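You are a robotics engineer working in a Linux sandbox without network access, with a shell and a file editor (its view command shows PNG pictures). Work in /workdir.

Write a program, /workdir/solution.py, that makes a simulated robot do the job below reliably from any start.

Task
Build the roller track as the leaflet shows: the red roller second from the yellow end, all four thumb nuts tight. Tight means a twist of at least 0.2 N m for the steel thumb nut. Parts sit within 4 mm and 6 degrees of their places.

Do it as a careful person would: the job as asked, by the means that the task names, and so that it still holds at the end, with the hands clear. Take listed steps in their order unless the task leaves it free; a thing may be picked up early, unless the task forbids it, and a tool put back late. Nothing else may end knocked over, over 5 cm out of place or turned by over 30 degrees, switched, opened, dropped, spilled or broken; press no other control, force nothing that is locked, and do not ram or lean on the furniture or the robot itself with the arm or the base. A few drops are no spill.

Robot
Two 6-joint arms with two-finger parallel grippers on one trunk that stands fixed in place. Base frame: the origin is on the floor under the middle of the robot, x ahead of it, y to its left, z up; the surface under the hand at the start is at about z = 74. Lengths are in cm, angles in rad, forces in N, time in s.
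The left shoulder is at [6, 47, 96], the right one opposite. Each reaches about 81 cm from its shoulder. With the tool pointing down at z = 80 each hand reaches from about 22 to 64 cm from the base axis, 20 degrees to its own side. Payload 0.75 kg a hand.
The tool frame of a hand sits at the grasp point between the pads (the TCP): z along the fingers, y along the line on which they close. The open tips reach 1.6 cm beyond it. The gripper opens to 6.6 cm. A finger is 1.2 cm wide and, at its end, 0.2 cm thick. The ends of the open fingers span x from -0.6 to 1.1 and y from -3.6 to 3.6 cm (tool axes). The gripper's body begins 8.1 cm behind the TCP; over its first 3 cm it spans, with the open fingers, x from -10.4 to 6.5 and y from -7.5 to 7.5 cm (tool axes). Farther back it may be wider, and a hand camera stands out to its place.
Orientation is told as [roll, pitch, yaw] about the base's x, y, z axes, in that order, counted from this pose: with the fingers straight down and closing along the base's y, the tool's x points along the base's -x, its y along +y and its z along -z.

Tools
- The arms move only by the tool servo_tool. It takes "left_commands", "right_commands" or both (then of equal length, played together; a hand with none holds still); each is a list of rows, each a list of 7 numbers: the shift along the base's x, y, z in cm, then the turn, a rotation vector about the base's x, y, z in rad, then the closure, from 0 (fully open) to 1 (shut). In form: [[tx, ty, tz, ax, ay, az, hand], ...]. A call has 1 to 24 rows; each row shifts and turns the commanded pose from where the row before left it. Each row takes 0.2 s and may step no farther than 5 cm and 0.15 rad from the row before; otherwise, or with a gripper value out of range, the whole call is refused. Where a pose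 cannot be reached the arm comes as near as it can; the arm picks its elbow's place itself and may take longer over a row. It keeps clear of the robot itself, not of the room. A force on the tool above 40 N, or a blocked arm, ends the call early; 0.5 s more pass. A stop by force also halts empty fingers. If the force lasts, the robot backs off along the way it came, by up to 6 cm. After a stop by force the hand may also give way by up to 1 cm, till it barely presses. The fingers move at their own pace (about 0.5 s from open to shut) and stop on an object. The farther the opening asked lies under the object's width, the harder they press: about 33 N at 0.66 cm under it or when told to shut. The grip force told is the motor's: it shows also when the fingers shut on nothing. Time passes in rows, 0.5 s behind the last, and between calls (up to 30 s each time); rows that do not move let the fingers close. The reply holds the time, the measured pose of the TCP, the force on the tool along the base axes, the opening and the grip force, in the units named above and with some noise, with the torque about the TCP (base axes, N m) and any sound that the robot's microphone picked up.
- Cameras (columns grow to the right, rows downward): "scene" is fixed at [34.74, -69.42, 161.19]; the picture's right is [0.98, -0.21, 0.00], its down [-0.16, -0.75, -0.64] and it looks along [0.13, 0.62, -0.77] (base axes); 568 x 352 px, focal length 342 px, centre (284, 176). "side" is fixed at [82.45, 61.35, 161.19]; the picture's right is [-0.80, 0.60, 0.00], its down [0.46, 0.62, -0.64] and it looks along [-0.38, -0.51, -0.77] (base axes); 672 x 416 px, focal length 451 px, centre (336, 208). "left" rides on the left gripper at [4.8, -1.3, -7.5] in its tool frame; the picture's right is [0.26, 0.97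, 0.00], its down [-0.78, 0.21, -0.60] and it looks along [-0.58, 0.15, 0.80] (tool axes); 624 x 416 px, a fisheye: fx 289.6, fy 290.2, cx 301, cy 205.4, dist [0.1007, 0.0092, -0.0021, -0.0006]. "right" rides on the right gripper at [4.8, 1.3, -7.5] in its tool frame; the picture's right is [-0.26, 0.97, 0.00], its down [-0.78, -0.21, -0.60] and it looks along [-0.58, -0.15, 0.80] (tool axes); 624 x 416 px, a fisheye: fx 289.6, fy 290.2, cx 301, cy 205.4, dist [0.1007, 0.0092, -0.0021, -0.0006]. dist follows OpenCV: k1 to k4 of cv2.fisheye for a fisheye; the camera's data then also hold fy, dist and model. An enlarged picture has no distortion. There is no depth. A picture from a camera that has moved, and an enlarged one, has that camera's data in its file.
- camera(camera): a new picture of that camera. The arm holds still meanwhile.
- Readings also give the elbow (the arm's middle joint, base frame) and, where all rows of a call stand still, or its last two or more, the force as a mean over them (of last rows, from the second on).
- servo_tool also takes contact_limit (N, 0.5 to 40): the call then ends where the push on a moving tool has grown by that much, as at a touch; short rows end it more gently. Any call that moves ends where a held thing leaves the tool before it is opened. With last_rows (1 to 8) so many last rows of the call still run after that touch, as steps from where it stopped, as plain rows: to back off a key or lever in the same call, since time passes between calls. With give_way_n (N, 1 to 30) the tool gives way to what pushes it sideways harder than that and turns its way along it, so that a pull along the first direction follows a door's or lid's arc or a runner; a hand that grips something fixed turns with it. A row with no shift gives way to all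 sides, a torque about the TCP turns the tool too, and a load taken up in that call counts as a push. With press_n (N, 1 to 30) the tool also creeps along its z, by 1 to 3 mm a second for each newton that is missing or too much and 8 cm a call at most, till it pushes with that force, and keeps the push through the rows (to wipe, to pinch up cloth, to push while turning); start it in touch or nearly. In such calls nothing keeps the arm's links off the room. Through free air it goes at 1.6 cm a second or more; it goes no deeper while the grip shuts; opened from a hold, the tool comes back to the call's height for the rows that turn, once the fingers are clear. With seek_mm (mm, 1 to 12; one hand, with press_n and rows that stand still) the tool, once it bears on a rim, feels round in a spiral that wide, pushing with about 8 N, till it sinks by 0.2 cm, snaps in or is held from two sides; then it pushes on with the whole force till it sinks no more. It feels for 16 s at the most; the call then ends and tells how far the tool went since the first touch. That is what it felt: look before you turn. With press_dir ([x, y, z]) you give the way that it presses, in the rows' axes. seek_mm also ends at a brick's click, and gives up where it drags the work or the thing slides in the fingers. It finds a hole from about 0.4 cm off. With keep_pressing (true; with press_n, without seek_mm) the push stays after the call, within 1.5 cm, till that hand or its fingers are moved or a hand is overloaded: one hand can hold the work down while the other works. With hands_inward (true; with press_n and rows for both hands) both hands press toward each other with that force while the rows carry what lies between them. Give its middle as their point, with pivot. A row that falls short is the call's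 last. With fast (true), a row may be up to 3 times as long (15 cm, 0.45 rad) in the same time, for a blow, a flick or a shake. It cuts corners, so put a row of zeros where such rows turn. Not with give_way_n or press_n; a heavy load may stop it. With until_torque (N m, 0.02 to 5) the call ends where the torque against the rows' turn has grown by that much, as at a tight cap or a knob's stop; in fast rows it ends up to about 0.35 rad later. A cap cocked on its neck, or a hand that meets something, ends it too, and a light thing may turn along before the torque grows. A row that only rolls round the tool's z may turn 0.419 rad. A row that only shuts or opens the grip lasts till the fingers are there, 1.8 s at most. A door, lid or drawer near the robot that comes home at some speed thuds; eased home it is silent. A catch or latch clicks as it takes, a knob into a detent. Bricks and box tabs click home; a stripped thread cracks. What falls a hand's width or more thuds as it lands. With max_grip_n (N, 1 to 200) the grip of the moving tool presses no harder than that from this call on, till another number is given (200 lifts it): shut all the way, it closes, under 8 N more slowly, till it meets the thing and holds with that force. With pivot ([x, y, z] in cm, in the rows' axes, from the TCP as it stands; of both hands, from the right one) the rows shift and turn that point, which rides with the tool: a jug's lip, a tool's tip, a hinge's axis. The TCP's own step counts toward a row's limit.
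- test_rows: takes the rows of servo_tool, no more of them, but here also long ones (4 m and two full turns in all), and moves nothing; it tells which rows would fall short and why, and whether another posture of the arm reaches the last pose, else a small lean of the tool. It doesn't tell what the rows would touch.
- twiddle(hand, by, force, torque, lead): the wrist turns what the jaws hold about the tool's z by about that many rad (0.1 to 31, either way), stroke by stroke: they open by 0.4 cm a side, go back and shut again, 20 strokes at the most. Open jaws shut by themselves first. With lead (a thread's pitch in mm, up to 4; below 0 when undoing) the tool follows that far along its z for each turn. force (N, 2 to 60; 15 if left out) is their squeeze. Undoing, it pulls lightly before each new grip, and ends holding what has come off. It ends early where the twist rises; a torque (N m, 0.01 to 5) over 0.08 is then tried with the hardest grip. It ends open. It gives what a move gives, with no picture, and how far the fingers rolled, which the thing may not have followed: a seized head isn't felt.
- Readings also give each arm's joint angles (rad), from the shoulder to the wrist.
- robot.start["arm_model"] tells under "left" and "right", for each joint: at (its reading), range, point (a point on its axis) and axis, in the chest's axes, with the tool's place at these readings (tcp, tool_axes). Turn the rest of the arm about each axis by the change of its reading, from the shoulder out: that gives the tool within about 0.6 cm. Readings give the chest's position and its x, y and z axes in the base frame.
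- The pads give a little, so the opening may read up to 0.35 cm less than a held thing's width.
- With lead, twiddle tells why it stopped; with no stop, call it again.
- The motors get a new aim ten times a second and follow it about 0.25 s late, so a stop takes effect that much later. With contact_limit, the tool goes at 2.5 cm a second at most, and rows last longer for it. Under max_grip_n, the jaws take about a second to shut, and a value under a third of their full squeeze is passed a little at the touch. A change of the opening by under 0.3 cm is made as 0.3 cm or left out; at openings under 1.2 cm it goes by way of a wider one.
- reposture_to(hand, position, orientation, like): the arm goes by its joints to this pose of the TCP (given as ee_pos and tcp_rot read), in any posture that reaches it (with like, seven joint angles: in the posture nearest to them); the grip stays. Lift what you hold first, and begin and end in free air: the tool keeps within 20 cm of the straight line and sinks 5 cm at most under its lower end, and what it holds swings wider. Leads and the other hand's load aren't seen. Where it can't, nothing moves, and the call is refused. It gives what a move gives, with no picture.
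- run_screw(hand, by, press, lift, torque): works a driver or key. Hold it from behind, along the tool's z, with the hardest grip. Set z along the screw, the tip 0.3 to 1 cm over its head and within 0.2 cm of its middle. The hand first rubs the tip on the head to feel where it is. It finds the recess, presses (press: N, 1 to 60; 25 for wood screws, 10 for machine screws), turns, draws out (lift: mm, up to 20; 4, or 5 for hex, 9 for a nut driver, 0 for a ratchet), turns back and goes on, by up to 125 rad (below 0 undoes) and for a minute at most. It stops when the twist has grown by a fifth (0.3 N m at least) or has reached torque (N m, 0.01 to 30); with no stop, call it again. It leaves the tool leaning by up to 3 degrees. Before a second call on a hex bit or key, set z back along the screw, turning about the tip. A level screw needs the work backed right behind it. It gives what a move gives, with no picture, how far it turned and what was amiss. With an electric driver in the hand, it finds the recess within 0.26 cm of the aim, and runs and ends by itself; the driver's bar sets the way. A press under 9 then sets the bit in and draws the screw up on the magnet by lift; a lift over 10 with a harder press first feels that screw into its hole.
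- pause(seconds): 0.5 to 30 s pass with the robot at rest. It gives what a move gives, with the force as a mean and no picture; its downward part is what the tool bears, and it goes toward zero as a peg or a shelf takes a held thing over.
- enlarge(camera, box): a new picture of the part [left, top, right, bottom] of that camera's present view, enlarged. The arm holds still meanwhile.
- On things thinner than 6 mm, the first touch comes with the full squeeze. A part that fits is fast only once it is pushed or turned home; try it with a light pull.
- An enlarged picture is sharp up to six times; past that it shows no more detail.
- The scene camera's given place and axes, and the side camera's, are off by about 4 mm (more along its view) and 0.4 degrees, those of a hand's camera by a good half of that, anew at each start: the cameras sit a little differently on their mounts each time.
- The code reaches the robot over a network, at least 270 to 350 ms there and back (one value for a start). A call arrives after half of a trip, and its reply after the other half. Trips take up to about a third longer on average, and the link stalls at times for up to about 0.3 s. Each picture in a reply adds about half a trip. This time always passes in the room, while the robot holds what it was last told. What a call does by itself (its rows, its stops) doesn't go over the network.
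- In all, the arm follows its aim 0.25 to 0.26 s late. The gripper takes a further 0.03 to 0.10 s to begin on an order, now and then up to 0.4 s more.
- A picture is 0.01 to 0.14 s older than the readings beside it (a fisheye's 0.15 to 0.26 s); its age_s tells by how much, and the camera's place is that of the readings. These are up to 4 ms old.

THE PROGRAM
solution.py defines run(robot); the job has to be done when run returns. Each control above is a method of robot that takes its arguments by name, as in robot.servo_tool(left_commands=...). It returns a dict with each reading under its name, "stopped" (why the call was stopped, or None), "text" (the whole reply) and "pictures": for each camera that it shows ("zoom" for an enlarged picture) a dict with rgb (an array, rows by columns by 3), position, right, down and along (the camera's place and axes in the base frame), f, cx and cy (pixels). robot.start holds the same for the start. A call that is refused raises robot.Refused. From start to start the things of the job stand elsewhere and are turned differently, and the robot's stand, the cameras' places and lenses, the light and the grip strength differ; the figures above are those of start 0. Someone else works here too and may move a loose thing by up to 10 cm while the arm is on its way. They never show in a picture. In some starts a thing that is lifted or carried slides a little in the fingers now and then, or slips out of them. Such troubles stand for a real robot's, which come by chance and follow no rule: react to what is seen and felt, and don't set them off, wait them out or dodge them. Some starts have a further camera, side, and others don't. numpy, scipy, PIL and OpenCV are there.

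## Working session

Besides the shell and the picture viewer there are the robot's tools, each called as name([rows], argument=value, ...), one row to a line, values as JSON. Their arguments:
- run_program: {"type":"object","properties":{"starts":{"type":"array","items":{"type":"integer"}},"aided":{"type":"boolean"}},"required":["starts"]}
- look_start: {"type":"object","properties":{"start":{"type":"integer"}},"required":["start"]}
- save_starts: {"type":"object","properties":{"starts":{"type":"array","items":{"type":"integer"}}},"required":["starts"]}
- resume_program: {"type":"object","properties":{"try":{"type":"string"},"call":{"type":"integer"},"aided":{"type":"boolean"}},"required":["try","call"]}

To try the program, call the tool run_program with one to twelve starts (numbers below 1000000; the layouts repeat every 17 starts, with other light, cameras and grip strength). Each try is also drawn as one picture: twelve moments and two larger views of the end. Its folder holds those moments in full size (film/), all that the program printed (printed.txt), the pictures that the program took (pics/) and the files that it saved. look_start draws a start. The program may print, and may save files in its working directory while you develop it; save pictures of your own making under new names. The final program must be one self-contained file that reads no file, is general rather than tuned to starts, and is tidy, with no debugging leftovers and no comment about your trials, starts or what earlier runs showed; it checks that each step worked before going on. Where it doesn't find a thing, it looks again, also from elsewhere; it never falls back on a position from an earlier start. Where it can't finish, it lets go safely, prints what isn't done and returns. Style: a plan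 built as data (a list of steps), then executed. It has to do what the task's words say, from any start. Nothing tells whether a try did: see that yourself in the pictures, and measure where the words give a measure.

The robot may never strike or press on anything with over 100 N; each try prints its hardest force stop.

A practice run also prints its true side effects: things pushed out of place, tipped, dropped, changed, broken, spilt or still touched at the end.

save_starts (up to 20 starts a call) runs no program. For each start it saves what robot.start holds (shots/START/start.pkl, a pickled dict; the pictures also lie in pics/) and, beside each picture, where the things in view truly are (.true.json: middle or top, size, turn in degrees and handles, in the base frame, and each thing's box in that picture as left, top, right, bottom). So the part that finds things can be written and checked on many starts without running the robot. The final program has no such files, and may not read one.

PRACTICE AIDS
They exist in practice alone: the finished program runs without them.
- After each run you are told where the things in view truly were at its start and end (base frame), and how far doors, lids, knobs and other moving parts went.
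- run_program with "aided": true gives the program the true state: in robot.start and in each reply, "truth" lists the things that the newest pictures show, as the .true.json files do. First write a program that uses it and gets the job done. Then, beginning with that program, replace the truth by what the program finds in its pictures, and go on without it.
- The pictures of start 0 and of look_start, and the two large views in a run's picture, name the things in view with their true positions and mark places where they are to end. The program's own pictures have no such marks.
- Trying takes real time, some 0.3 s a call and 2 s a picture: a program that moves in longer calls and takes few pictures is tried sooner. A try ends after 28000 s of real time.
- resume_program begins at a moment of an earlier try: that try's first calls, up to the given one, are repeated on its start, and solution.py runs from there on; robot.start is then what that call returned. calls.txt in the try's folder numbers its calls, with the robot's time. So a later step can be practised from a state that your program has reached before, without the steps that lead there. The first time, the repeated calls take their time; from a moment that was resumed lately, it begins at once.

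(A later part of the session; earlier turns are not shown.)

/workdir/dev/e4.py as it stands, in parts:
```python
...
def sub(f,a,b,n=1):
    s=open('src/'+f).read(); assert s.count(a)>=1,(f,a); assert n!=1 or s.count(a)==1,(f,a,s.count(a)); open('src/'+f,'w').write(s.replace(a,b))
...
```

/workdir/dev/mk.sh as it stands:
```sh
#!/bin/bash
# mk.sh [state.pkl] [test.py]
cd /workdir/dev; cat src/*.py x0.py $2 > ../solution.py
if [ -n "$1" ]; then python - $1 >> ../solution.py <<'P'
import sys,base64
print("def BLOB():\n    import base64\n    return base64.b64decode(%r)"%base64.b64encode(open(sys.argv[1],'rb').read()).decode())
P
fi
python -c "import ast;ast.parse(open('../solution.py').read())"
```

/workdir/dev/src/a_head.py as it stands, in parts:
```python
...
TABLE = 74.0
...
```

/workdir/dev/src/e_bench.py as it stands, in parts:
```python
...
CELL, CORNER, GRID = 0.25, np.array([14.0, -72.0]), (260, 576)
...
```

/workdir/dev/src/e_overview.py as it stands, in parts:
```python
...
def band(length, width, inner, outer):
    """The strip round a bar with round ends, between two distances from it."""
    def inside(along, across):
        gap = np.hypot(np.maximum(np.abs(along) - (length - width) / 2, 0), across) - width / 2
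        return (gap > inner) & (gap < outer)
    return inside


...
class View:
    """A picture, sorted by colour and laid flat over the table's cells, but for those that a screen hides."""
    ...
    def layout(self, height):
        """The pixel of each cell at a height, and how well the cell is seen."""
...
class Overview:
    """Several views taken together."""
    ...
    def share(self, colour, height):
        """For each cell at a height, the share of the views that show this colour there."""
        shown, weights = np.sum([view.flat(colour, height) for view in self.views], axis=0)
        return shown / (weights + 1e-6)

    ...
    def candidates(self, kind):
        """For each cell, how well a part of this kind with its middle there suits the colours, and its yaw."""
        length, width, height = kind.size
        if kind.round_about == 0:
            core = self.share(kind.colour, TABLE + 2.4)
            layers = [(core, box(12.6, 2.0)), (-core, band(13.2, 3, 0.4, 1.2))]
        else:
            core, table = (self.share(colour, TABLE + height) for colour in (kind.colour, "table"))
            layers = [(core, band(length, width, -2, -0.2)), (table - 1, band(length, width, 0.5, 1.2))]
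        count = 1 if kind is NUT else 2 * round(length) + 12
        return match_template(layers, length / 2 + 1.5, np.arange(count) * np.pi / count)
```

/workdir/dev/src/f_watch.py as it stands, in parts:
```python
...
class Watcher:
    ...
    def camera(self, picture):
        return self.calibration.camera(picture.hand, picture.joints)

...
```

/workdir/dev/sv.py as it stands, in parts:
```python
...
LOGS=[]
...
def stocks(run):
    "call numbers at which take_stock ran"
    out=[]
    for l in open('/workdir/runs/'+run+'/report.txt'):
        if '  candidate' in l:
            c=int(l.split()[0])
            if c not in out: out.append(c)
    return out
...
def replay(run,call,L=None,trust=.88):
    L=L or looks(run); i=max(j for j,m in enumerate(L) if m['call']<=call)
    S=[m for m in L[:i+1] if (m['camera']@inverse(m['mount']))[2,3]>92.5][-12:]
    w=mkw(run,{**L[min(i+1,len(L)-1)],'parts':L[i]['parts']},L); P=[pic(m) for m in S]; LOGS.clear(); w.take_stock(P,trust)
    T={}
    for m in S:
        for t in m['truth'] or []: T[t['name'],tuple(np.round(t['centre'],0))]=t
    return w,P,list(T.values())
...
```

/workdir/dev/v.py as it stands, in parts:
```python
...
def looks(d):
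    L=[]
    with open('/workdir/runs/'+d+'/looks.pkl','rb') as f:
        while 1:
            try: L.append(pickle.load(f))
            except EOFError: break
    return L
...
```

```bash
cd /workdir/dev; cat src/g_hands* src/h_plan*
```

```text
# ---------------------------------------------------------------- handling

STROKE = 2.7
TIGHT = 0.2
WRIST_FRICTION = 0.05
# Poses from the frame's middle (x, y, z, yaw) that show it well once it stands near.
NEAR_VIEWS = ((0, 10, 18, 0), (0, 18, 14, -1.57))


class Builder(Watcher):
    """The actions that the plan is made of. Each checks its own outcome and raises Trouble if it failed."""

    def hover(self, hand, tool, least):
        """Brings the open hand over a pose, clear of all things, and takes a picture from there."""
        arm, rise = self.rig.arms[hand], self.clear_rise(tool, least)
        self.park(self.rig.arms[OTHER[hand]])
        arm.order_opening(FULL_OPENING)
        arm.follow(arm.route(within_reach(hand, shifted(tool, rise * Z)), EMPTY_HEIGHT))
        return arm.look()

    def grip(self, arm, part, take):
        """Lowers the hand round a part and shuts it."""
        kind, held = part.kind, inverse(take) @ part.placed
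        width = np.ptp(carry(held, kind.hull())[:, 1]) if kind.round_about is None else kind.size[1]
        arm.open_to(min(width + 1.3, FULL_OPENING))
        for rise, tolerance in ((kind.size[2] / 2 - kind.tips + 1.5, 0.25), (0, 0.16)):
            arm.move(shifted(take, rise * Z))
            arm.settle(shifted(take, rise * Z), tolerance, tries=2)
        arm.open_to(0)
        report("   opening", "%.2f" % arm.opening, self.rig.reply[arm.hand + "_gripper_force"], 10 * (arm.tool - take)[:3, 3])
        if abs(arm.opening - kind.gripped - width + kind.size[1]) > 0.14:
            raise Trouble(f"the grip on the {kind.name} failed")
        part.held, part.holder, part.taken, part.opening = inverse(arm.tool) @ part.placed, arm, arm.tool, arm.opening
        part.held[1, 3] = 0

    def take(self, part, target, mounting=False):
        """Grips a part so that it can be left at the target; gives the arm and the tool's pose there.

        A part that does not look right has most likely been moved. Only if it is found there again has it tipped over.
        """
        kind = part.kind
        doubted = any(np.linalg.norm(place - part.placed[:2, 3]) < 2 for place in self.doubts)
        for examined in (False, True):
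            hold = self.bench.best_hold(part, part.placed, target, mounting)
            if hold is None:
                raise Trouble(f"no hand can carry the {kind.name} there")
            report("TAKE", kind.name, hold.hand, "%.2f" % hold.cost, part.placed[:3, 3], "to", target[:3, 3], "mounting" * mounting)
            picture = self.hover(hold.hand, hold.take, 4.5)
            seen = self.see_part(picture, part, part.placed, 0.42, 0.6, 0.2)
            if seen is not None and (examined or self.stands_upright(picture, kind, seen)):
                arm, take = self.rig.arms[hold.hand], seen @ inverse(part.placed) @ hold.take
                part.placed = seen
                self.grip(arm, part, take)
                holes = self.holes_shown(self.look_at_held(arm, part), kind, inverse(self.calibration.mount(arm.hand)) @ part.held)
                if doubted or kind is NUT or holes > 0.2:
                    return arm, hold.leave
                self.let_go(arm, part, 1.0)
            if examined or not doubted:
                break
            self.put_right(part, hold.hand)
        self.doubts.append(part.placed[:2, 3])
        raise Trouble(f"the {kind.name} is not where it was")

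    def put_right(self, part, hand):
        """Looks at a part from all sides, and turns it upright if it has tipped over."""
        for _ in range(5):
            yaw, angle = self.examine(part, hand)
            if angle == 0:
                return
            hold = self.bench.turning_hold(part, yaw, angle)
            if hold is None:
                break
            self.turn_over(part, hold)
            hand = hold.hand
        raise Trouble(f"the {part.kind.name} cannot be set upright")

    def turn_over(self, part, hold):
        arm = self.rig.arms[hold.hand]
        report("TURN", part.kind.name, hold.hand, "%.2f" % hold.cost, hold.take[:3, 3], hold.take[:3, 2], hold.leave[:3, 3], hold.leave[:3, 2])
        self.hover(hold.hand, hold.take, 4.5)
        self.grip(arm, part, hold.take)
        self.carry_to(arm, part, shifted(hold.leave, CLEARANCE * Z))
        self.touch_down(arm, part, hold.leave)
        part.placed, part.held = arm.tool @ part.held, None
        arm.open_to(arm.opening + 0.9)
        arm.move(shifted(arm.tool, -3 * arm.tool[:3, 2]), 0.7)
        self.withdraw(arm, arm.opening)

    def withdraw(self, arm, opening):
        arm.open_to(opening)
        arm.move(within_reach(arm.hand, shifted(arm.tool, 4.5 * Z)))

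    def let_go(self, arm, part, gap):
        part.placed, part.held = part.kind.upright(arm.tool @ part.held), None
        self.withdraw(arm, part.kind.size[1] + gap)

    def look_at_held(self, arm, part):
        if abs(arm.opening - part.opening) > 0.5:
            raise Trouble(f"the {part.kind.name} has slipped out of the hand")
        picture = arm.look()
        self.see_held(picture, part)
        return picture

    def carry_to(self, arm, part, goal):
        tools = self.bench.low_way(arm, part, goal)
        report("   carry", len(tools), np.array([tool[2, 3] for tool in tools]))
        end = within_reach(arm.hand, tools[-1])
        arm.follow(arm.line(arm.tool, within_reach(arm.hand, tools[0]), 1.5) + arm.through(tools[1:]) + arm.line(end, goal, 1.5))

    def bring_over(self, arm, part, leave, rise):
        """Carries the held part to above its target, and measures there how it sits in the hand."""
        self.carry_to(arm, part, within_reach(arm.hand, shifted(leave, rise * Z)))
        return self.look_at_held(arm, part)

    @staticmethod
    def aim(part, target, leave):
        """The tool's pose, near the planned one, that puts the held part on its target."""
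        kind, now = part.kind, leave @ part.held
        if kind.round_about is None:
            wanted = max((target @ spin for spin, _ in kind.spins()), key=lambda placed: dot(placed[:3, 0], now[:3, 0]))
        else:
            mine, its = now[:3, kind.round_about], target[:3, kind.round_about]
            wanted = pose(target[:3, 3], rotation(np.cross(mine, its) * np.sign(dot(mine, its))) @ now[:3, :3])
        if np.linalg.norm(rotation_vector(wanted[:3, :3] @ now[:3, :3].T)) > 0.3:
            raise Trouble(f"the {kind.name} has swung too far in the hand")
        return wanted @ inverse(part.held)

    def touch_down(self, arm, part, goal):
        arm.move(shifted(goal, 0.6 * Z))
        for depth in (0.1, 0.3):
            arm.move(shifted(goal, -depth * Z), 0.7, touching=True)
            report("   lay", 10 * (arm.tool - goal)[:3, 3], arm.lead * 1000)
        if arm.tool[2, 3] > goal[2, 3] + 0.8:
            raise Trouble(f"something is in the way of the {part.kind.name}")
        arm.relax()

    def lay_down(self, arm, part, target, leave):
        self.bring_over(arm, part, leave, CLEARANCE + 0.3)
        self.touch_down(arm, part, self.aim(part, target, leave))
        self.let_go(arm, part, 1.0)

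    def transfer(self, part, target):
        """Takes a part from the table and lays it down elsewhere on it."""
        arm, leave = self.take(part, target)
        self.lay_down(arm, part, target, leave)
        arm.open_to(FULL_OPENING)
        part.placed = self.see_part(arm.look(), part, flat(*part.placed[:2, 3], heading(part.placed), target[2, 3]), 0.42)
        if part.placed is None:
            raise Trouble(f"the {part.kind.name} does not lie where it was laid")

    def make_ready(self, part):
        """Lays a part where it is out of the frame's way, and where the hand that will mount it can take it."""
        for _ in range(4):
            now = self.bench.ready_cost(part, part.placed)
            cost, spot = self.bench.next_spot(part) if now > 1.5 else (np.inf, None)
            if cost >= now:
                break
            self.transfer(part, spot)
        if self.bench.ready_cost(part, part.placed) == np.inf:
            raise Trouble(f"the {part.kind.name} cannot be brought within reach")

    def lay_ready(self, kind):
        for part in sorted(self.bench.loose(kind), key=lambda part: part.placed[0, 3]):
            self.make_ready(part)

    def wiggle(self, arm, goal, radius, turn):
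        """Circles round a pose that lies below the touch, and turns to and fro."""
        path = []
        for share in np.linspace(0, 1, 17):
            angle, size = 2.5 * 2 * np.pi * share, min(1, 0.45 + share, 10 * (1 - share))
            offset = size * radius * np.array([np.cos(angle), np.sin(angle), 0])
            swung = pose(goal[:3, 3] + offset, rotation(size * turn * np.sin(angle / 1.25) * Z) @ goal[:3, :3])
            path.append(self.calibration.joints(arm.hand, swung))
        arm.follow(path, touching=True)

    def line_up(self, arm, part, leave):
        """Holds the part just above its seat."""
        kind, seat = part.kind, self.bench.seat_of(part)
        for _ in range(3):
            goal = self.aim(part, seat, leave)
            above = shifted(goal, (kind.entry + 0.4) * Z)
            arm.move(above)
            arm.settle(above, 0.11, kind.size[0] / 3, 5)
            self.look_at_held(arm, part)
            if np.linalg.norm((self.aim(part, seat, leave) - goal)[:3, 3]) < 0.15:
                break

    def height_over_seat(self, arm, part):
        """How far the higher end of the held part is seen to be above its seat."""
        self.look_at_held(arm, part)
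        placed = arm.tool @ part.held
        return placed[2, 3] + part.kind.span * abs(placed[2, 0]) - self.bench.seat_of(part)[2, 3]

    def press_in(self, arm, part, leave):
        """Lowers the held part onto its pins or into its slots; tells whether it has gone home."""
        kind, seat = part.kind, self.bench.seat_of(part)
        for depth, enough in ((kind.entry - 0.7, kind.entry - 0.26), (-0.15, 0.35))[kind is NUT:]:
            offset = depth * Z
            arm.move(shifted(self.aim(part, seat, leave), offset), 1.0, touching=True)
            for radius in (0.2, 0.28, 0.35, 0.42, None):
                height = self.height_over_seat(arm, part)
                report("   insert", kind.name, "%.1f" % depth, radius, round(height - max(depth, 0), 2), 10 * (arm.tool @ part.held - seat)[:2, 3], arm.lead * 1000)
                if height < enough:
                    break
                if radius is None:
                    return False
                # A soft arm that presses down also slides outward, so the circle is shifted against that.
                goal = self.aim(part, seat, leave)
                offset = offset + np.clip((goal - arm.tool)[:3, 3], -0.25, 0.25) * (1, 1, 0)
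                self.wiggle(arm, shifted(goal, offset), radius, radius / 10)
                self.calibration.loosen_frame(0.04, 0.002)
        arm.relax()
        return True

    def set_in(self, arm, part, leave):
        kind = part.kind
        rise = 5.3 if kind is NUT else kind.entry + 2.0
        for _ in range(3):
            if not self.check_frame(self.bring_over(arm, part, leave, rise)):
                arm.move(within_reach(arm.hand, shifted(leave, (rise + 3) * Z + 6 * leave[:3, 0])))
                self.check_frame(self.look_at_held(arm, part))
            self.line_up(arm, part, leave)
            self.unsure = part
            if self.press_in(arm, part, leave):
                return self.let_go(arm, part, 0.7)
        raise Trouble(f"the {kind.name} does not go in")

    def check_seated(self, pictures, part):
        if not self.is_seated(pictures, part):
            self.unsure, part.mounted, part.tight = part, False, False
            raise Trouble(f"the {part.kind.name} is not in its place")

    def mount(self, part):
        self.make_ready(part)
        arm, leave = self.take(part, self.bench.seat_of(part), mounting=True)
        self.set_in(arm, part, leave)
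        part.mounted = True
        arm.open_to(FULL_OPENING)
        picture = arm.look()
        self.calibration.loosen_frame(0.03, 0.002)
        self.check_frame(picture)
        self.check_seated([picture], part)

    def straddle(self, arm, part, clearance, behind=0.0):
        """Sets the upright fingers round a nut on its stud, with their tips this far above the rail."""
        axes = rotation(np.cross(arm.tool[:3, 2], -Z)) @ arm.tool[:3, :3]
        place = carry(self.calibration.frame(), np.r_[part.seat[:2, 3], RAIL_TOP + clearance + FINGERTIP])
        goal = pose(place - behind * axes[:, 0], axes)
        report("   straddle", 10 * (arm.tool - goal)[:3, 3])
        if np.linalg.norm((arm.tool - goal)[:3, 3] * (1, 1, 0.7)) > 0.17:
            arm.move(goal)
            arm.settle(goal, 0.13, 1.0)
            arm.relax()

    def wind_back(self, arm, angle):
        """Lifts the hand off the nut and turns it to a wrist angle."""
        self.withdraw(arm, 4.2)
        arm.fix_command()
        arm.roll(angle)

    def run_down(self, arm, part):
        """Spins a nut down, stroke by stroke, until it meets the rail."""
        self.wind_back(arm, -STROKE)
        for _ in range(10):
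            self.straddle(arm, part, 0.6)
            arm.order_opening(0)
            stopped = arm.roll(STROKE, 0.245, until_torque=0.1)
            report("   stroke", stopped, "%.2f %.2f" % (arm.joints[5], arm.opening), self.rig.reply[arm.hand + "_ft_torque"])
            if stopped or abs(arm.opening - NUT.gripped) > 0.3:
                return
            arm.order_opening(4.2)
            arm.roll(-STROKE)

    def snug(self, arm, part):
        """Turns a nut on in short steps; gives the twist that it bore."""
        self.wind_back(arm, -0.5)
        self.straddle(arm, part, 0.35, 0.15)
        arm.order_opening(0)
        twists = [0.0]
        for angle in -0.5 + 0.06 * np.arange(1, 13):
            if arm.roll(angle, rest=3) or abs(arm.opening - NUT.gripped) > 0.14:
                break
            twists.append(self.rig.reply[arm.hand + "_ft_torque"][2] - WRIST_FRICTION)
            if min(twists[-2:]) > 1.3 * TIGHT:
                break
        report("   snug", [round(each, 2) for each in twists], self.rig.reply[arm.hand + "_gripper_force"], arm.opening)
        return max(map(min, zip(twists, twists[1:])), default=0.0)

    def tighten(self, part):
        seat = self.bench.seat_of(part)
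        hold = self.bench.best_hold(part, seat, seat, mounting=True)
        if hold is None:
            raise Trouble("no hand reaches the thumb nut")
        arm, twist = self.rig.arms[hold.hand], 0.0
        self.check_frame(self.hover(hold.hand, hold.take, 4.5))
        for margin in (1.2, 1.15, 1.1, 1.0):
            if twist < TIGHT / 2:
                self.run_down(arm, part)
            twist = max(twist, self.snug(arm, part))
            if twist >= margin * TIGHT:
                break
        self.withdraw(arm, 4.2)
        if twist < TIGHT:
            raise Trouble("the thumb nut does not get tight")
        part.tight = True
        arm.open_to(FULL_OPENING)
        picture = arm.look()
        self.check_frame(picture)
        self.check_seated([picture], part)

    def wall_grip(self, hand):
        """The tool's pose, in the frame's axes, that pinches the near wall on this hand's side."""
        frame, heights, points = self.calibration.frame(), self.bench.heights(), hand_points(3.8)
        end, near = np.sign(frame[1, 0]) * SIDE[hand], -np.sign(frame[0, 1])
        pinch = pose((STUD_X * end, 8.65 * near, WALL_TOP - 1.4), rotation(np.pi / 2 * (1 + end) * Z))
        options = [pinch @ pose(axes=rotation(tilt * Y) @ np.diag([1.0, -1.0, -1.0])) for tilt in np.arange(0, -0.7, -0.1)]
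        return min(options, key=lambda grip: self.bench.tool_cost(hand, frame @ grip, heights, points) + 3 * grip[2, 2])

    def slide_frame(self, grips):
        """Slides the gripped frame along its way."""
        frame = self.calibration.frame()
        for place in self.bench.way[1:]:
            start, count = frame, int(np.linalg.norm((place - frame)[:2, 3]) / 4) + 1
            for share in np.linspace(0, 1, count + 1)[1:]:
                frame = between(start, place, share)
                self.calibration.put_frame(frame, 0.4, 0.02)
                paths = {arm: [arm.joints] + arm.line(arm.tool, frame @ grip, 1.0) for arm, grip in grips.items()}
                self.rig.play({arm: [joints + arm.lead for joints in path] for arm, path in paths.items()}, touching=True)
                if any(np.linalg.norm((arm.tool - frame @ grip)[:3, 3]) > 2 for arm, grip in grips.items()):
                    raise Trouble("the frame does not follow")

    def draw_frame(self):
        """Pinches the frame's near wall with both hands and draws it to the front of the table."""
        bench, arms = self.bench, self.rig.arms.values()
        self.survey()
        if any(bench.in_lane(part, part.placed) for part in bench.parts if not part.mounted) \
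                or np.linalg.norm((self.calibration.frame() - bench.way[0])[:2, 3]) > 1.5:
            raise Trouble("the frame's way is not free")
        frame, grips = self.calibration.frame(), {arm: self.wall_grip(arm.hand) for arm in arms}
        for arm in arms:
            arm.order_opening(3.8)
            arm.follow(arm.route(within_reach(arm.hand, shifted(frame @ grips[arm], 7 * Z)), 90))
        for rise in (3.9, 3.9, 0, 0):
            self.rig.play({arm: arm.commands(arm.line(arm.tool, shifted(frame @ grips[arm], rise * Z), 2.0)) for arm in arms})
        try:
            for arm in arms:
                arm.open_to(0)
            if any(abs(arm.opening - 2.25) > 0.3 for arm in arms):
                raise Trouble("the grip on the frame failed")
            self.slide_frame({arm: inverse(frame) @ arm.tool for arm in arms})
        finally:
            self.rig.play({arm: arm.commands([arm.joints]) for arm in arms})
            for arm in arms:
                arm.open_to(4.2)
            self.rig.play({arm: arm.commands(arm.line(arm.tool, within_reach(arm.hand, shifted(arm.tool, 9 * Z)), 2.5))
                           for arm in arms})
        bench.lane[:] = 0
        if not all([self.check_frame(picture) for picture in self.frame_views(NEAR_VIEWS)]) or not bench.frame_is_near():
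            raise Trouble("the frame has not come near enough")

    def inspect(self):
        """Looks at the finished track from both sides."""
        pictures = list(self.frame_views(NEAR_VIEWS + ((-6, 6, 16, 0),)))
        for picture in pictures:
            self.check_frame(picture)
        for part in self.bench.parts:
            self.check_seated(pictures, part)

    def free_hands(self):
        """Lays down what is still held where it was taken from, and moves both hands out of the way."""
        for part in self.bench.parts:
            if part.held is not None:
                arm = part.holder
                try:
                    if abs(arm.opening - part.opening) < 0.5:
                        self.carry_to(arm, part, within_reach(arm.hand, shifted(part.taken, (CLEARANCE + 1) * Z)))
                        self.touch_down(arm, part, part.taken)
                finally:
                    part.held = None
        for arm in self.rig.arms.values():
            if arm.tool[2, 3] < EMPTY_HEIGHT + 3:
                self.withdraw(arm, min(max(arm.opening, 2.4) + 1.0, FULL_OPENING))
            arm.order_opening(FULL_OPENING)
        for arm in self.rig.arms.values():
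            self.park(arm)


# ---------------------------------------------------------------- the plan

TRIES_PER_STEP = 7


@dataclass(eq=False)
class Step:
    """One thing to do. A step is passed over while `done` holds."""
    title: str
    action: Callable
    done: Callable = lambda: False


def build_plan(builder):
    bench = builder.bench
    plan = [Step("find the frame and the parts", builder.survey),
            Step("find a way for the frame", bench.plan_drag, bench.frame_is_near)]
    plan += [Step(f"lay each {kind.name} ready", partial(builder.lay_ready, kind), bench.frame_is_near)
             for kind in (RAIL, END_STOP, ENTRY_BLOCK, NUT, RED_ROLLER, PLAIN_ROLLER)]
    plan += [Step("draw the frame nearer", builder.draw_frame, bench.frame_is_near)]
    for kind in LEAFLET:
        for number, part in enumerate((part for part in bench.parts if part.kind is kind), 1):
            plan.append(Step(f"mount {kind.name} {number}", partial(builder.mount, part), partial(getattr, part, "mounted")))
            if kind is NUT:
                plan.append(Step(f"tighten {kind.name} {number}", partial(builder.tighten, part), partial(getattr, part, "tight")))
    return plan + [Step("check the track", builder.inspect)]


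def work_through(plan):
    """Does the steps that are not done yet; gives the one that failed, or None."""
    for step in plan:
        if not step.done():
            try:
                report("STEP", step.title)
                step.action()
            except Trouble as trouble:
                print(f"{step.title}: {trouble}")
                report("TROUBLE", step.title, trouble)
                return step
    return None


def execute(plan, builder):
    """After a failed step the hands are freed and the plan is taken up from the top, with a fresh look."""
    failures = Counter()
    while True:
        failed = work_through(plan)
        for _ in range(2):
            if work_through([Step("free the hands", builder.free_hands)]) is None:
                break
        failures[failed] += 1
        if failed is None or failures[failed] == TRIES_PER_STEP:
            return failed


def run(robot):
    builder = Builder(robot)
    plan = build_plan(builder)
    failed = execute(plan, builder)
    if failed is None:
        print("The roller track is built, and its four thumb nuts are tight.")
    else:
        print("Not done: " + "; ".join(step.title for step in plan[plan.index(failed):] if not step.done()))
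```

```bash
cd /workdir/dev; cat x0.py; echo -----; cat sv.py; echo -----; cat v.py; echo ----; cat e4.py
```

```text
import pickle, time, os, json, traceback
np.set_printoptions(precision=1,suppress=True,linewidth=200)
STATE={}
def report(*a):
    with open('report.txt','a') as f: print('%4d %6.1f'%(STATE.get('calls',0),STATE['rig'].reply['time_s']) if 'rig' in STATE else '',*a,file=f)
    if a[0]=='STEP' and 'builder' in STATE and 'calls' in STATE: save_state(STATE['builder'],a[1])
_call=Rig.call
def call2(self,tool,**k):
    STATE['rig']=self
    r=_call(self,tool,**k); self.last=r; STATE['calls']=STATE.get('calls',0)+1
    extra=[l for l in r['text'].split('\n') if l and not l.startswith(('left_','right_','chest','time','stops so far','left joints allow','right joints allow'))]
    if extra and tool not in('camera','enlarge'): report('NOTE',' | '.join(extra))
    return r
Rig.call=call2
_look=Arm.look
def flush():
    if 'pic' in STATE:
        p,meta=STATE.pop('pic'); meta['fits']=[(Outline(p,s,T,o).pixels.astype(np.float32),T) for s,T,o in p.fits]
        with open('looks.pkl','ab') as f: pickle.dump(meta,f)
def look2(self):
    flush(); p=_look(self); c=self.rig.calibration; shot=dict(self.rig.last['pictures'][self.hand]); b=STATE.get('builder')
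    shot['rgb']=cv2.imencode('.png',shot['rgb'])[1]
    STATE['pic']=p,dict(call=STATE['calls'],hand=self.hand,shot=shot,joints=p.joints,camera=c.camera(self.hand,p.joints),mount=c.mount(self.hand),opening=self.opening,truth=self.rig.last.get('truth'),frame=c.frame(),cal=(c.state.copy(),c.covariance.copy()),parts=[(q.kind.name,b.bench.place_of(q),q.held,q.mounted) for q in b.bench.parts] if b else [])
    return p
Arm.look=look2
def save_state(b,tag):
    S=dict(cal=b.calibration.__dict__,calibrated=b.calibrated,arms={h:(a.lead,a.closure,a.command) for h,a in b.rig.arms.items()},bench={k:v for k,v in b.bench.__dict__.items() if k not in('parts','calibration')},parts=[{**p.__dict__,'kind':p.kind.name,'holder':p.holder and p.holder.hand} for p in b.bench.parts],unsure=b.unsure and b.bench.parts.index(b.unsure),doubts=b.doubts,calls=STATE['calls'],reply={k:v for k,v in b.rig.reply.items() if k!='pictures'},tag=tag)
    import zlib
    open(f'state_{STATE["calls"]:04d}.pkl','wb').write(zlib.compress(pickle.dumps(S)))
def load_state(robot,blob):
    import zlib
    S=pickle.loads(zlib.decompress(blob)); b=Builder.__new__(Builder); c=Calibration.__new__(Calibration); c.__dict__=S['cal']
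    b.calibration=c; b.calibrated=S['calibrated']; b.rig=Rig.__new__(Rig); b.rig.robot=robot; b.rig.reply=S['reply']; b.rig.calibration=c; b.rig.arms={h:Arm(b.rig,h) for h in HANDS}
    for h,a in b.rig.arms.items(): a.lead,a.closure,a.command=S['arms'][h]
    b.bench=Bench(c); b.bench.__dict__.update(S['bench'])
    for p,q in zip(b.bench.parts,S['parts']): p.__dict__.update({**q,'kind':p.kind,'holder':b.rig.arms.get(q['holder'])})
    b.unsure=None if S.get('unsure') is None else b.bench.parts[S['unsure']]; b.doubts=S.get('doubts',[])
    STATE.update(calls=S['calls'],builder=b,rig=b.rig,tag=S['tag']); return b
_init=Builder.__init__
def init2(self,robot): _init(self,robot); STATE['builder']=self
Builder.__init__=init2
_run=run
def run(robot):
    t0=time.time()
    try:
        if 'BLOB' in globals():
            b=load_state(robot,BLOB()); plan=build_plan(b); i=[s.title for s in plan].index(STATE['tag']) if STATE['tag']!='free the hands' else None
            if 'test' in globals(): test(b)
            else:
                f=work_through(plan[i:]) if i is not None else 1
                work_through([Step("free the hands", b.free_hands)])
                if f: print(execute(plan,b))
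        else: _run(robot)
    except Exception: report(traceback.format_exc()); print(traceback.format_exc()[-600:])
    flush(); print('end real %.0f cpu %.0f calls %d'%(time.time()-t0,time.process_time(),STATE.get('calls',0)))
-----
# offline replay of the surveys in logged runs
from q4 import *
import ld,re,zlib
LOGS=[]
ld.report=lambda *a:LOGS.append(' '.join(map(str,a)))
NAMES={'guide rail':RAIL,'end stop':END_STOP,'entry block':ENTRY_BLOCK,'brake roller':RED_ROLLER,'plain roller':PLAIN_ROLLER,'steel thumb nut':NUT}
def stocks(run):
    "call numbers at which take_stock ran"
    out=[]
    for l in open('/workdir/runs/'+run+'/report.txt'):
        if '  candidate' in l:
            c=int(l.split()[0])
            if c not in out: out.append(c)
    return out
def mkw(run,m,L):
    w=Builder.__new__(Builder); c=Calibration.__new__(Calibration); c.state,c.covariance=[a.copy() for a in m['cal']]
    c.nominal_mount={}
    for h in HANDS:
        k=next(x for x in L if x['hand']==h); c.nominal_mount[h]=k['mount']@inverse(from_twist(k['cal'][0][c.ARM[h]][12:]))
    w.calibration=c; w.bench=Bench(c); w.calibrated=True; w.unsure=None; w.doubts=[]
    for p,(n,pl,held,mo) in zip(w.bench.parts,m['parts']): p.placed,p.mounted,p.held=pl,mo,held; p.tight=mo and p.kind is NUT and pl[2,3]<82
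    return w
def replay(run,call,L=None,trust=.88):
    L=L or looks(run); i=max(j for j,m in enumerate(L) if m['call']<=call)
    S=[m for m in L[:i+1] if (m['camera']@inverse(m['mount']))[2,3]>92.5][-12:]
    w=mkw(run,{**L[min(i+1,len(L)-1)],'parts':L[i]['parts']},L); P=[pic(m) for m in S]; LOGS.clear(); w.take_stock(P,trust)
    T={}
    for m in S:
        for t in m['truth'] or []: T[t['name'],tuple(np.round(t['centre'],0))]=t
    return w,P,list(T.values())
def show(w):
    H=np.maximum(w.bench.heights(),w.bench.ground); im=cv2.applyColorMap((np.clip((H-74)/8,0,1)**.5*255).astype(np.uint8),2); im[w.bench.table==0]//=3
    im[w.bench.lane>0]=im[w.bench.lane>0]//2+100
    return im[::-1,::-1].copy()
def one(run):
    L=looks(run); out=[]
    for c in stocks(run)[:7]:
        w,P,T=replay(run,c,L); bad=[]
        for p in w.bench.parts:
            if p.mounted: continue
            cs=[t['centre'] for t in T if NAMES.get(t['name']) is p.kind]
            e=np.nan if p.placed is None or not cs else np.linalg.norm(np.array(cs)-p.placed[:3,3],axis=1).min()
            if not e<1.0: bad.append((p.kind.name,round(float(e),1),None if p.placed is None else p.placed[:3,3].round(1)))
        low=[]
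        for a,b in zip(LOGS,LOGS[1:]):
            if 'earlier' in a: low.append('E '+a.split()[1]+b.split(' q ')[1][:4])
            if 'candidate' in a:
                s=float(a.split('[')[0].split()[-1]); q=float(b.split(' q ')[1][:4])
                if (s<0.7 and q>0.45) or (s>0.55 and q<0.65): low.append('%s %.2f/%.2f'%(a.split()[1],s,q))
        out.append(f'{run} {c} {bad} {low}')
    return out
if __name__=='__main__':
    from multiprocessing import Pool
    with Pool(4) as p:
        for o in p.imap(one,sys.argv[1:]): print('\n'.join(o))
-----
# usage: v.py run_dir call[,call..] [cols] [scale] [crop]
import sys,pickle,cv2,numpy as np
from mont import *
def looks(d):
    L=[]
    with open('/workdir/runs/'+d+'/looks.pkl','rb') as f:
        while 1:
            try: L.append(pickle.load(f))
            except EOFError: break
    return L
if __name__=='__main__':
    ims=[]; sc=float(sys.argv[3]) if len(sys.argv)>3 else 1; crop=eval(sys.argv[4]) if len(sys.argv)>4 else None
    for spec in sys.argv[1].split('+'):
      d,cs=spec.split(':'); L={m['call']:m for m in looks(d)}
      for c in cs.split(','):
        raw=c.endswith('r'); m=L[int(c.rstrip('r'))]; im=cv2.imdecode(m['shot']['rgb'],1)[:,:,::-1]; im=cv2.resize(im,None,fx=sc,fy=sc,interpolation=cv2.INTER_CUBIC)
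        for (px,T),col in zip([] if raw else m['fits'],[(255,0,255),(0,255,0),(255,255,0),(0,0,255)]*20):
            for u in px: cv2.circle(im,tuple(np.round(((u+.5)*sc-.5)*16).astype(int)),9,col,-1,cv2.LINE_AA,4)
        if crop: im=im[int(crop[1]*sc):int(crop[3]*sc),int(crop[0]*sc):int(crop[2]*sc)].copy()
        cv2.putText(im,d[-3:]+':'+c,(4,14),0,.5,(0,255,255),1); ims.append(im)
    n=int(sys.argv[2]) if len(sys.argv)>2 else 2
    h=max(i.shape[0] for i in ims); w=max(i.shape[1] for i in ims)
    ims=[np.pad(i,((0,h-i.shape[0]),(0,w-i.shape[1]),(0,0))) for i in ims]
    while len(ims)%n: ims.append(ims[0]*0)
    cv2.imwrite('/tmp/v.png',np.vstack([np.hstack(ims[i:i+n]) for i in range(0,len(ims),n)]))
----
import re
def sub(f,a,b,n=1):
    s=open('src/'+f).read(); assert s.count(a)>=1,(f,a); assert n!=1 or s.count(a)==1,(f,a,s.count(a)); open('src/'+f,'w').write(s.replace(a,b))
def fn(f,name,new,indent='    '):
    "replace a def (with decorators) up to the next def at the same indent"
    s=open('src/'+f).read()
    m=re.search(r'(?:^%s@\w+\n)?^%sdef %s\(.*?(?=^\n+(?:%s(?:def |@)|\S)|\Z)'%(indent,indent,name,indent),s,re.S|re.M); assert m,(f,name)
    open('src/'+f,'w').write(s[:m.start()]+new.strip('\n')+('\n' if new.strip() else '')+s[m.end()+(0 if new.strip() else 1):])
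```

```bash
cd /workdir/dev; ./mk.sh; cat ld.py q4.py; cat > /tmp/a.py <<'E'
from sv import *
for run,call in (('021_start317',358),('021_start310',None)):
    L=looks(run); call=call or stocks(run)[0]
    w,P,T=replay(run,call,L)
    print(run,call); print('\n'.join(LOGS[:14])); print([(t['name'],np.round(t['centre'],1)) for t in T if t['name'] in('end stop','guide rail')])
    ov=Overview([View(p,w.camera(p)) for p in P])
    ims=[]
    for col,h in (('yellow',4.6),('table',4.6),('blue',2.2)):
        ims.append(cv2.cvtColor((ov.share(col,TABLE+h)*255).astype(np.uint8),cv2.COLOR_GRAY2BGR)[::-1,::-1])
    col=np.zeros(GRID+(3,));ws=0
    for v in ov.views:
        r,c,wt=v.layout(TABLE); col+=v.picture.rgb[r,c]*wt[...,None]; ws=ws+wt
    ims.append((col/(ws[...,None]+1e-9)).astype(np.uint8)[::-1,::-1,::-1])
    cv2.imwrite('/tmp/%s.png'%run[-3:],np.vstack([np.hstack(ims[:2]),np.hstack(ims[2:])]))
E
time PYTHONPATH=. python /tmp/a.py
```

```text
import glob,pickle,sys,time
for f in sorted(glob.glob('/workdir/dev/src/*.py')): exec(compile(open(f).read(),f,'exec'))
from mont import *
np.set_printoptions(precision=2,suppress=True,linewidth=200)
def draw(p,shape,T,obst=(),sc=1,im=None,col=(255,0,255)):
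    if im is None:
        im=np.clip(p.rgb,0,255).astype(np.uint8)[:,:,::-1].copy(); 
        im=cv2.resize(im,None,fx=sc,fy=sc,interpolation=cv2.INTER_CUBIC)
        cs,_=cv2.findContours(cv2.resize(p.blind,None,fx=sc,fy=sc,interpolation=0),cv2.RETR_LIST,cv2.CHAIN_APPROX_SIMPLE); cv2.drawContours(im,cs,-1,(0,200,0),1)
    if shape is not None:
        o=Outline(p,shape,T,obst)
        for u in o.pixels: cv2.circle(im,tuple(np.round(((u+.5)*sc-.5)*16).astype(int)),9,col,-1,cv2.LINE_AA,4)
    return im
def plot(series,w=900,h=260,title=''):
    im=np.full((h,w,3),255,np.uint8); lo=min(np.min(s) for s in series); hi=max(np.max(s) for s in series)+1e-9
    for s,c in zip(series,[(0,0,0),(0,0,255),(255,0,0),(0,160,0),(200,0,200),(0,150,200)]):
        P=np.c_[np.linspace(30,w-10,len(s)),h-15-(np.array(s)-lo)/(hi-lo)*(h-30)].astype(np.int32); cv2.polylines(im,[P],False,c,1,cv2.LINE_AA)
        for p in P: cv2.circle(im,tuple(p),2,c,-1)
    cv2.putText(im,'%.1f %s'%(hi,title),(0,12),0,.45,(0,0,0)); cv2.putText(im,'%.1f'%lo,(0,h-3),0,.45,(0,0,0)); return im
from ld import *
from v import looks
def pic(m):
    s=dict(m['shot']); s['rgb']=cv2.imdecode(s['rgb'],1); p=Picture(s); p.mask_fingers(m['mount'],m['opening'],0.03); p.hand=m['hand']; p.joints=m['joints']; p.fits=[]; return p
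def nut2(rd=1.2,zd=-0.2,rc=0.62,top=0.71,bot=-0.71):
    shape = Shape()
    shape.ring(top * Z, Z, rd-0.03, "rim", ANY, count=48)
    shape.ring(top * Z, Z, 0.3, "hole", LIGHT, count=24)
    shape.rod((zd+0.1) * Z, (top-0.15) * Z, rd,gap=.15)
    shape.ring(zd * Z, -Z, rd-0.03, "rim", ANY, count=36)
    shape.rod((bot+.08) * Z, (zd-0.08) * Z, rc,gap=.12)
    shape.ring(bot * Z, -Z, rc, "rim", ANY, count=24)
    shape.ring(bot * Z, -Z, 0.3, "hole", LIGHT, count=16)
    shape.boxes+=[((-0.83, -0.83, zd), (0.83, 0.83, top)),((-1.1, -0.45, zd), (1.1, 0.45, top)),((-.45, -1.1, zd), (.45, 1.1, top)),((-.45,-.45,bot),(.45,.45,zd))]
    return shape
if __name__=='__main__':
    L={m['call']:m for m in looks('017_start202')}; ims=[]
    for c in (210,300):
        m=L[c]; p=pic(m); V=inverse(m['camera']); best=None
        for yaw in np.arange(0,6.28,.52):
            g=V@flat(26.2,-3.9,yaw,75.22)@pose(axes=rotation(np.pi/2*Y))
            f=search_shape(p,nut2(),g,spread((.1,.5,.5),(.25,.02,.001)))
            if best is None or f.quality>best.quality: best=f
        print(best.quality,best.count,m['camera']@best.placed)
        for sh in (None,nut2()):
            im=draw(p,sh,best.placed,sc=8); u=(p.project(best.placed[:3,3])*8).astype(int); ims.append(im[u[1]-300:u[1]+300,u[0]-300:u[0]+300])
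    mont(ims,2,'/tmp/v.png',0.9)Traceback (most recent call last):
  File "/tmp/a.py", line 1, in <module>
    from sv import *
  File "/workdir/dev/sv.py", line 2, in <module>
    from q4 import *
  File "/workdir/dev/q4.py", line 1, in <module>
    from ld import *
  File "/workdir/dev/ld.py", line 2, in <module>
    for f in sorted(glob.glob('/workdir/dev/src/*.py')): exec(compile(open(f).read(),f,'exec'))
                                                         ~~~~^^^^^^^^^^^^^^^^^^^^^^^^^^^^^^^^^^
  File "/workdir/dev/src/a_head.py", line 15, in <module>
    import cv2
ModuleNotFoundError: No module named 'cv2'

real	0m0.053s
user	0m0.043s
sys	0m0.009s
```

```bash
cd /workdir/dev; echo $PYTHONPATH; time PYTHONPATH=.:$PYTHONPATH python /tmp/a.py
```

```text
  File "/tmp/a.py", line 1, in <module>
    from sv import *
  File "/workdir/dev/sv.py", line 2, in <module>
    from q4 import *
  File "/workdir/dev/q4.py", line 1, in <module>
    from ld import *
  File "/workdir/dev/ld.py", line 3, in <module>
    from mont import *
  File "/tmp/mont.py", line 4, in <module>
    d=pickle.load(open(f'shots/{s}/start.pkl','rb'))
                  ~~~~^^^^^^^^^^^^^^^^^^^^^^^^^^^^^
FileNotFoundError: [Errno 2] No such file or directory: 'shots/0/start.pkl'

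real	0m0.494s
user	0m0.552s
sys	0m0.082s
```

```bash
cd /workdir/dev; cp /tmp/a.py y1.py; time python y1.py
```

```text
021_start317 358
  candidate rail 0.98 [ 48.5  -46.25]
  part rail q 0.88 n 289 [ 1.18 -0.79 -0.16 -1.13 -3.24 -3.66]
  candidate rail 0.96 [ 54.5 -40.5]
  part rail q 0.82 n 289 [-0.06  1.21 -0.14 -1.16 -1.13 -9.71]
  candidate end stop 0.69 [58.25 -9.  ]
  part end stop q 0.63 n 153 [ 4.95 -0.98  0.54  1.78 -1.43 -4.47]
  candidate red roller 0.95 [61.25 30.75]
  part red roller q 0.70 n 134 [-3.4  -0.01 -0.68  0.   -1.64 -5.18]
  candidate plain roller 0.97 [ 60.5  -32.25]
  part plain roller q 0.86 n 137 [  2.75  -3.15  -0.24  -0.     1.54 -28.22]
  candidate plain roller 0.97 [56.75 56.  ]
  part plain roller q 0.64 n 140 [ 1.03 -2.63 -1.96 -0.   -0.05  1.04]
  candidate plain roller 0.97 [ 65.25 -21.  ]
  part plain roller q 0.89 n 134 [  6.74   1.15  -3.27   0.     0.36 -26.62]
[('guide rail', array([ 54.1, -40.9,  75.1])), ('guide rail', array([ 48.1, -46.8,  75.1])), ('end stop', array([ 37.4, -22.7,  76.3]))]
021_start310 37
  candidate rail 0.84 [33.5  20.25]
  part rail q 1.00 n 240 [ 1.05  1.24 -0.55 -0.19  4.32  1.9 ]
  candidate rail 0.62 [40.25  3.  ]
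  part rail q 0.61 n 220 [ 0.15 -1.69 -0.78 -1.78 -1.78 -3.48]
  candidate rail 0.27 [35.75 43.  ]
  part rail q 0.28 n 240 [ -0.    -2.75   0.05   0.07   0.33 -36.4 ]
  candidate rail 0.16 [ 40.   -19.25]
  part rail q 0.18 n 277 [ 0.54 -2.54  0.01 -0.65  0.12 -5.03]
  candidate rail 0.15 [34.   43.75]
  part rail q 0.04 n 240 [ -1.81   0.59   0.06  -0.02   0.39 -14.13]
  candidate rail 0.13 [31.75 -2.5 ]
  part rail q 0.30 n 264 [  0.1   10.41   0.16   1.43  -0.55 -74.61]
  candidate rail 0.10 [37.5 43. ]
  part rail q 0.06 n 283 [-1.35 -0.18  0.04  0.09  0.3  20.96]
[('guide rail', array([33.4, 20.4, 75.1])), ('guide rail', array([40.4,  3. , 75.1])), ('end stop', array([40.2, 38.5, 76.3]))]
real	0m21.193s
user	0m32.091s
sys	0m0.695s
```

```bash
cd /workdir/dev; python -c "
import cv2,numpy as np
cv2.imwrite('/tmp/v.png',np.vstack([cv2.imread('/tmp/317.png'),cv2.imread('/tmp/310.png')]))"
```

```text
(no output)
```

View /tmp/v.png

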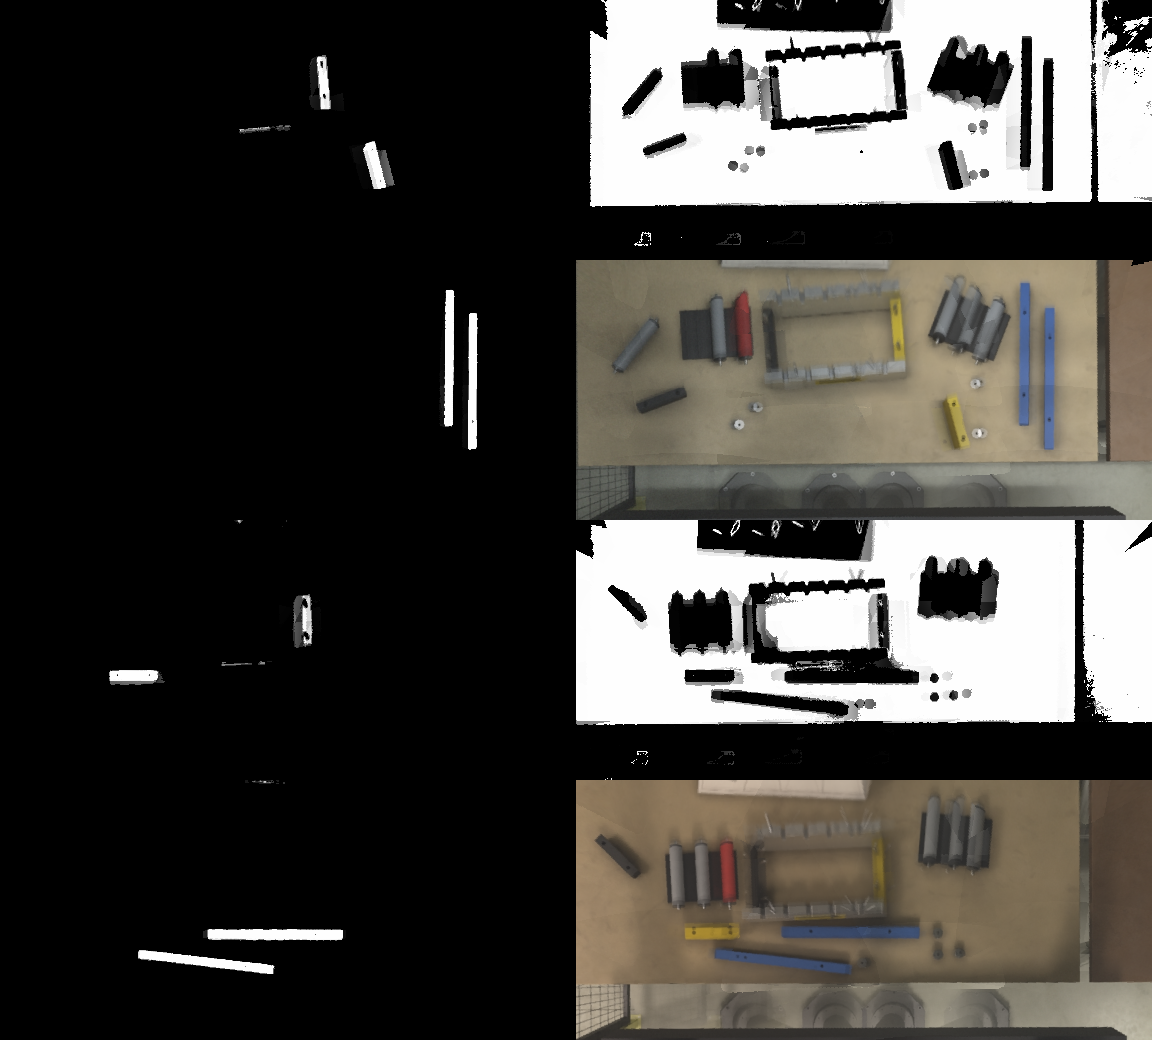

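```bash
cd /workdir/dev; cat > p.py <<'E'
from e4 import *
sub('e_overview.py','''            layers = [(core, band(length, width, -2, -0.2)), (table - 1, band(length, width, 0.5, 1.2))]
''','''            around = table - 1 if kind.colour in ("grey", "dark") else -0.4 * core
            layers = [(core, band(length, width, -2, -0.2)), (around, band(length, width, 0.5, 1.2))]
''')
E
python p.py; sed -i "s/w=mkw(run,{\*\*L\[min(i+1,len(L)-1)\],'parts':L\[i\]\['parts'\]},L)/n=L[min(i+1,len(L)-1)]; n=n if np.abs(n['frame']-L[i]['frame']).max()<3 else L[i]; w=mkw(run,{**n,'parts':L[i]['parts']},L)/" sv.py; time python sv.py 021_start310 021_start317 021_start308 021_start313
```

```text
021_start310 37 [] ['rail 1.00/0.61']
021_start310 65 [] ['rail 0.99/0.60']
021_start310 92 [] []
021_start310 281 [] ['thumb 1.00/0.52']
021_start310 306 [] []
021_start310 333 [] []
021_start310 358 [] []
021_start317 37 [] []
021_start317 78 [] []
021_start317 139 [] []
021_start317 258 [('plain roller', 1.1, array([ 60.4, -31.8,  75.9]))] []
021_start317 358 [('plain roller', 1.0, array([ 60.3, -31.8,  75.9]))] ['plain 0.98/0.64']
021_start317 879 [] []
021_start317 918 [] []
021_start308 37 [] ['plain 0.99/0.61']
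021_start308 224 [('plain roller', nan, None)] ['plain 0.52/0.48', 'E plain0.00']
021_start308 293 [('plain roller', nan, None)] ['plain 0.52/0.50']
021_start308 320 [('plain roller', nan, None)] ['plain 0.53/0.49', 'plain 0.48/0.46']
021_start308 347 [('plain roller', nan, None)] ['plain 0.53/0.47', 'plain 0.46/0.51']
021_start308 374 [('plain roller', nan, None)] ['plain 0.52/0.49', 'plain 0.48/0.46']
021_start308 399 [('plain roller', 22.5, array([69.7, -7.4, 76.2]))] ['plain 0.86/0.50']
021_start313 37 [] []
021_start313 211 [] ['plain 0.97/0.63']
021_start313 238 [] ['plain 0.97/0.51']
021_start313 525 [] []
021_start313 629 [] []
021_start313 1006 [] ['thumb 0.73/0.58']
021_start313 1031 [('thumb nut', nan, None)] ['thumb 0.70/0.38', 'thumb 0.61/0.46', 'thumb 0.59/0.23', 'thumb 0.57/0.19']
real	2m45.687s
user	5m23.163s
sys	0m3.852s
```

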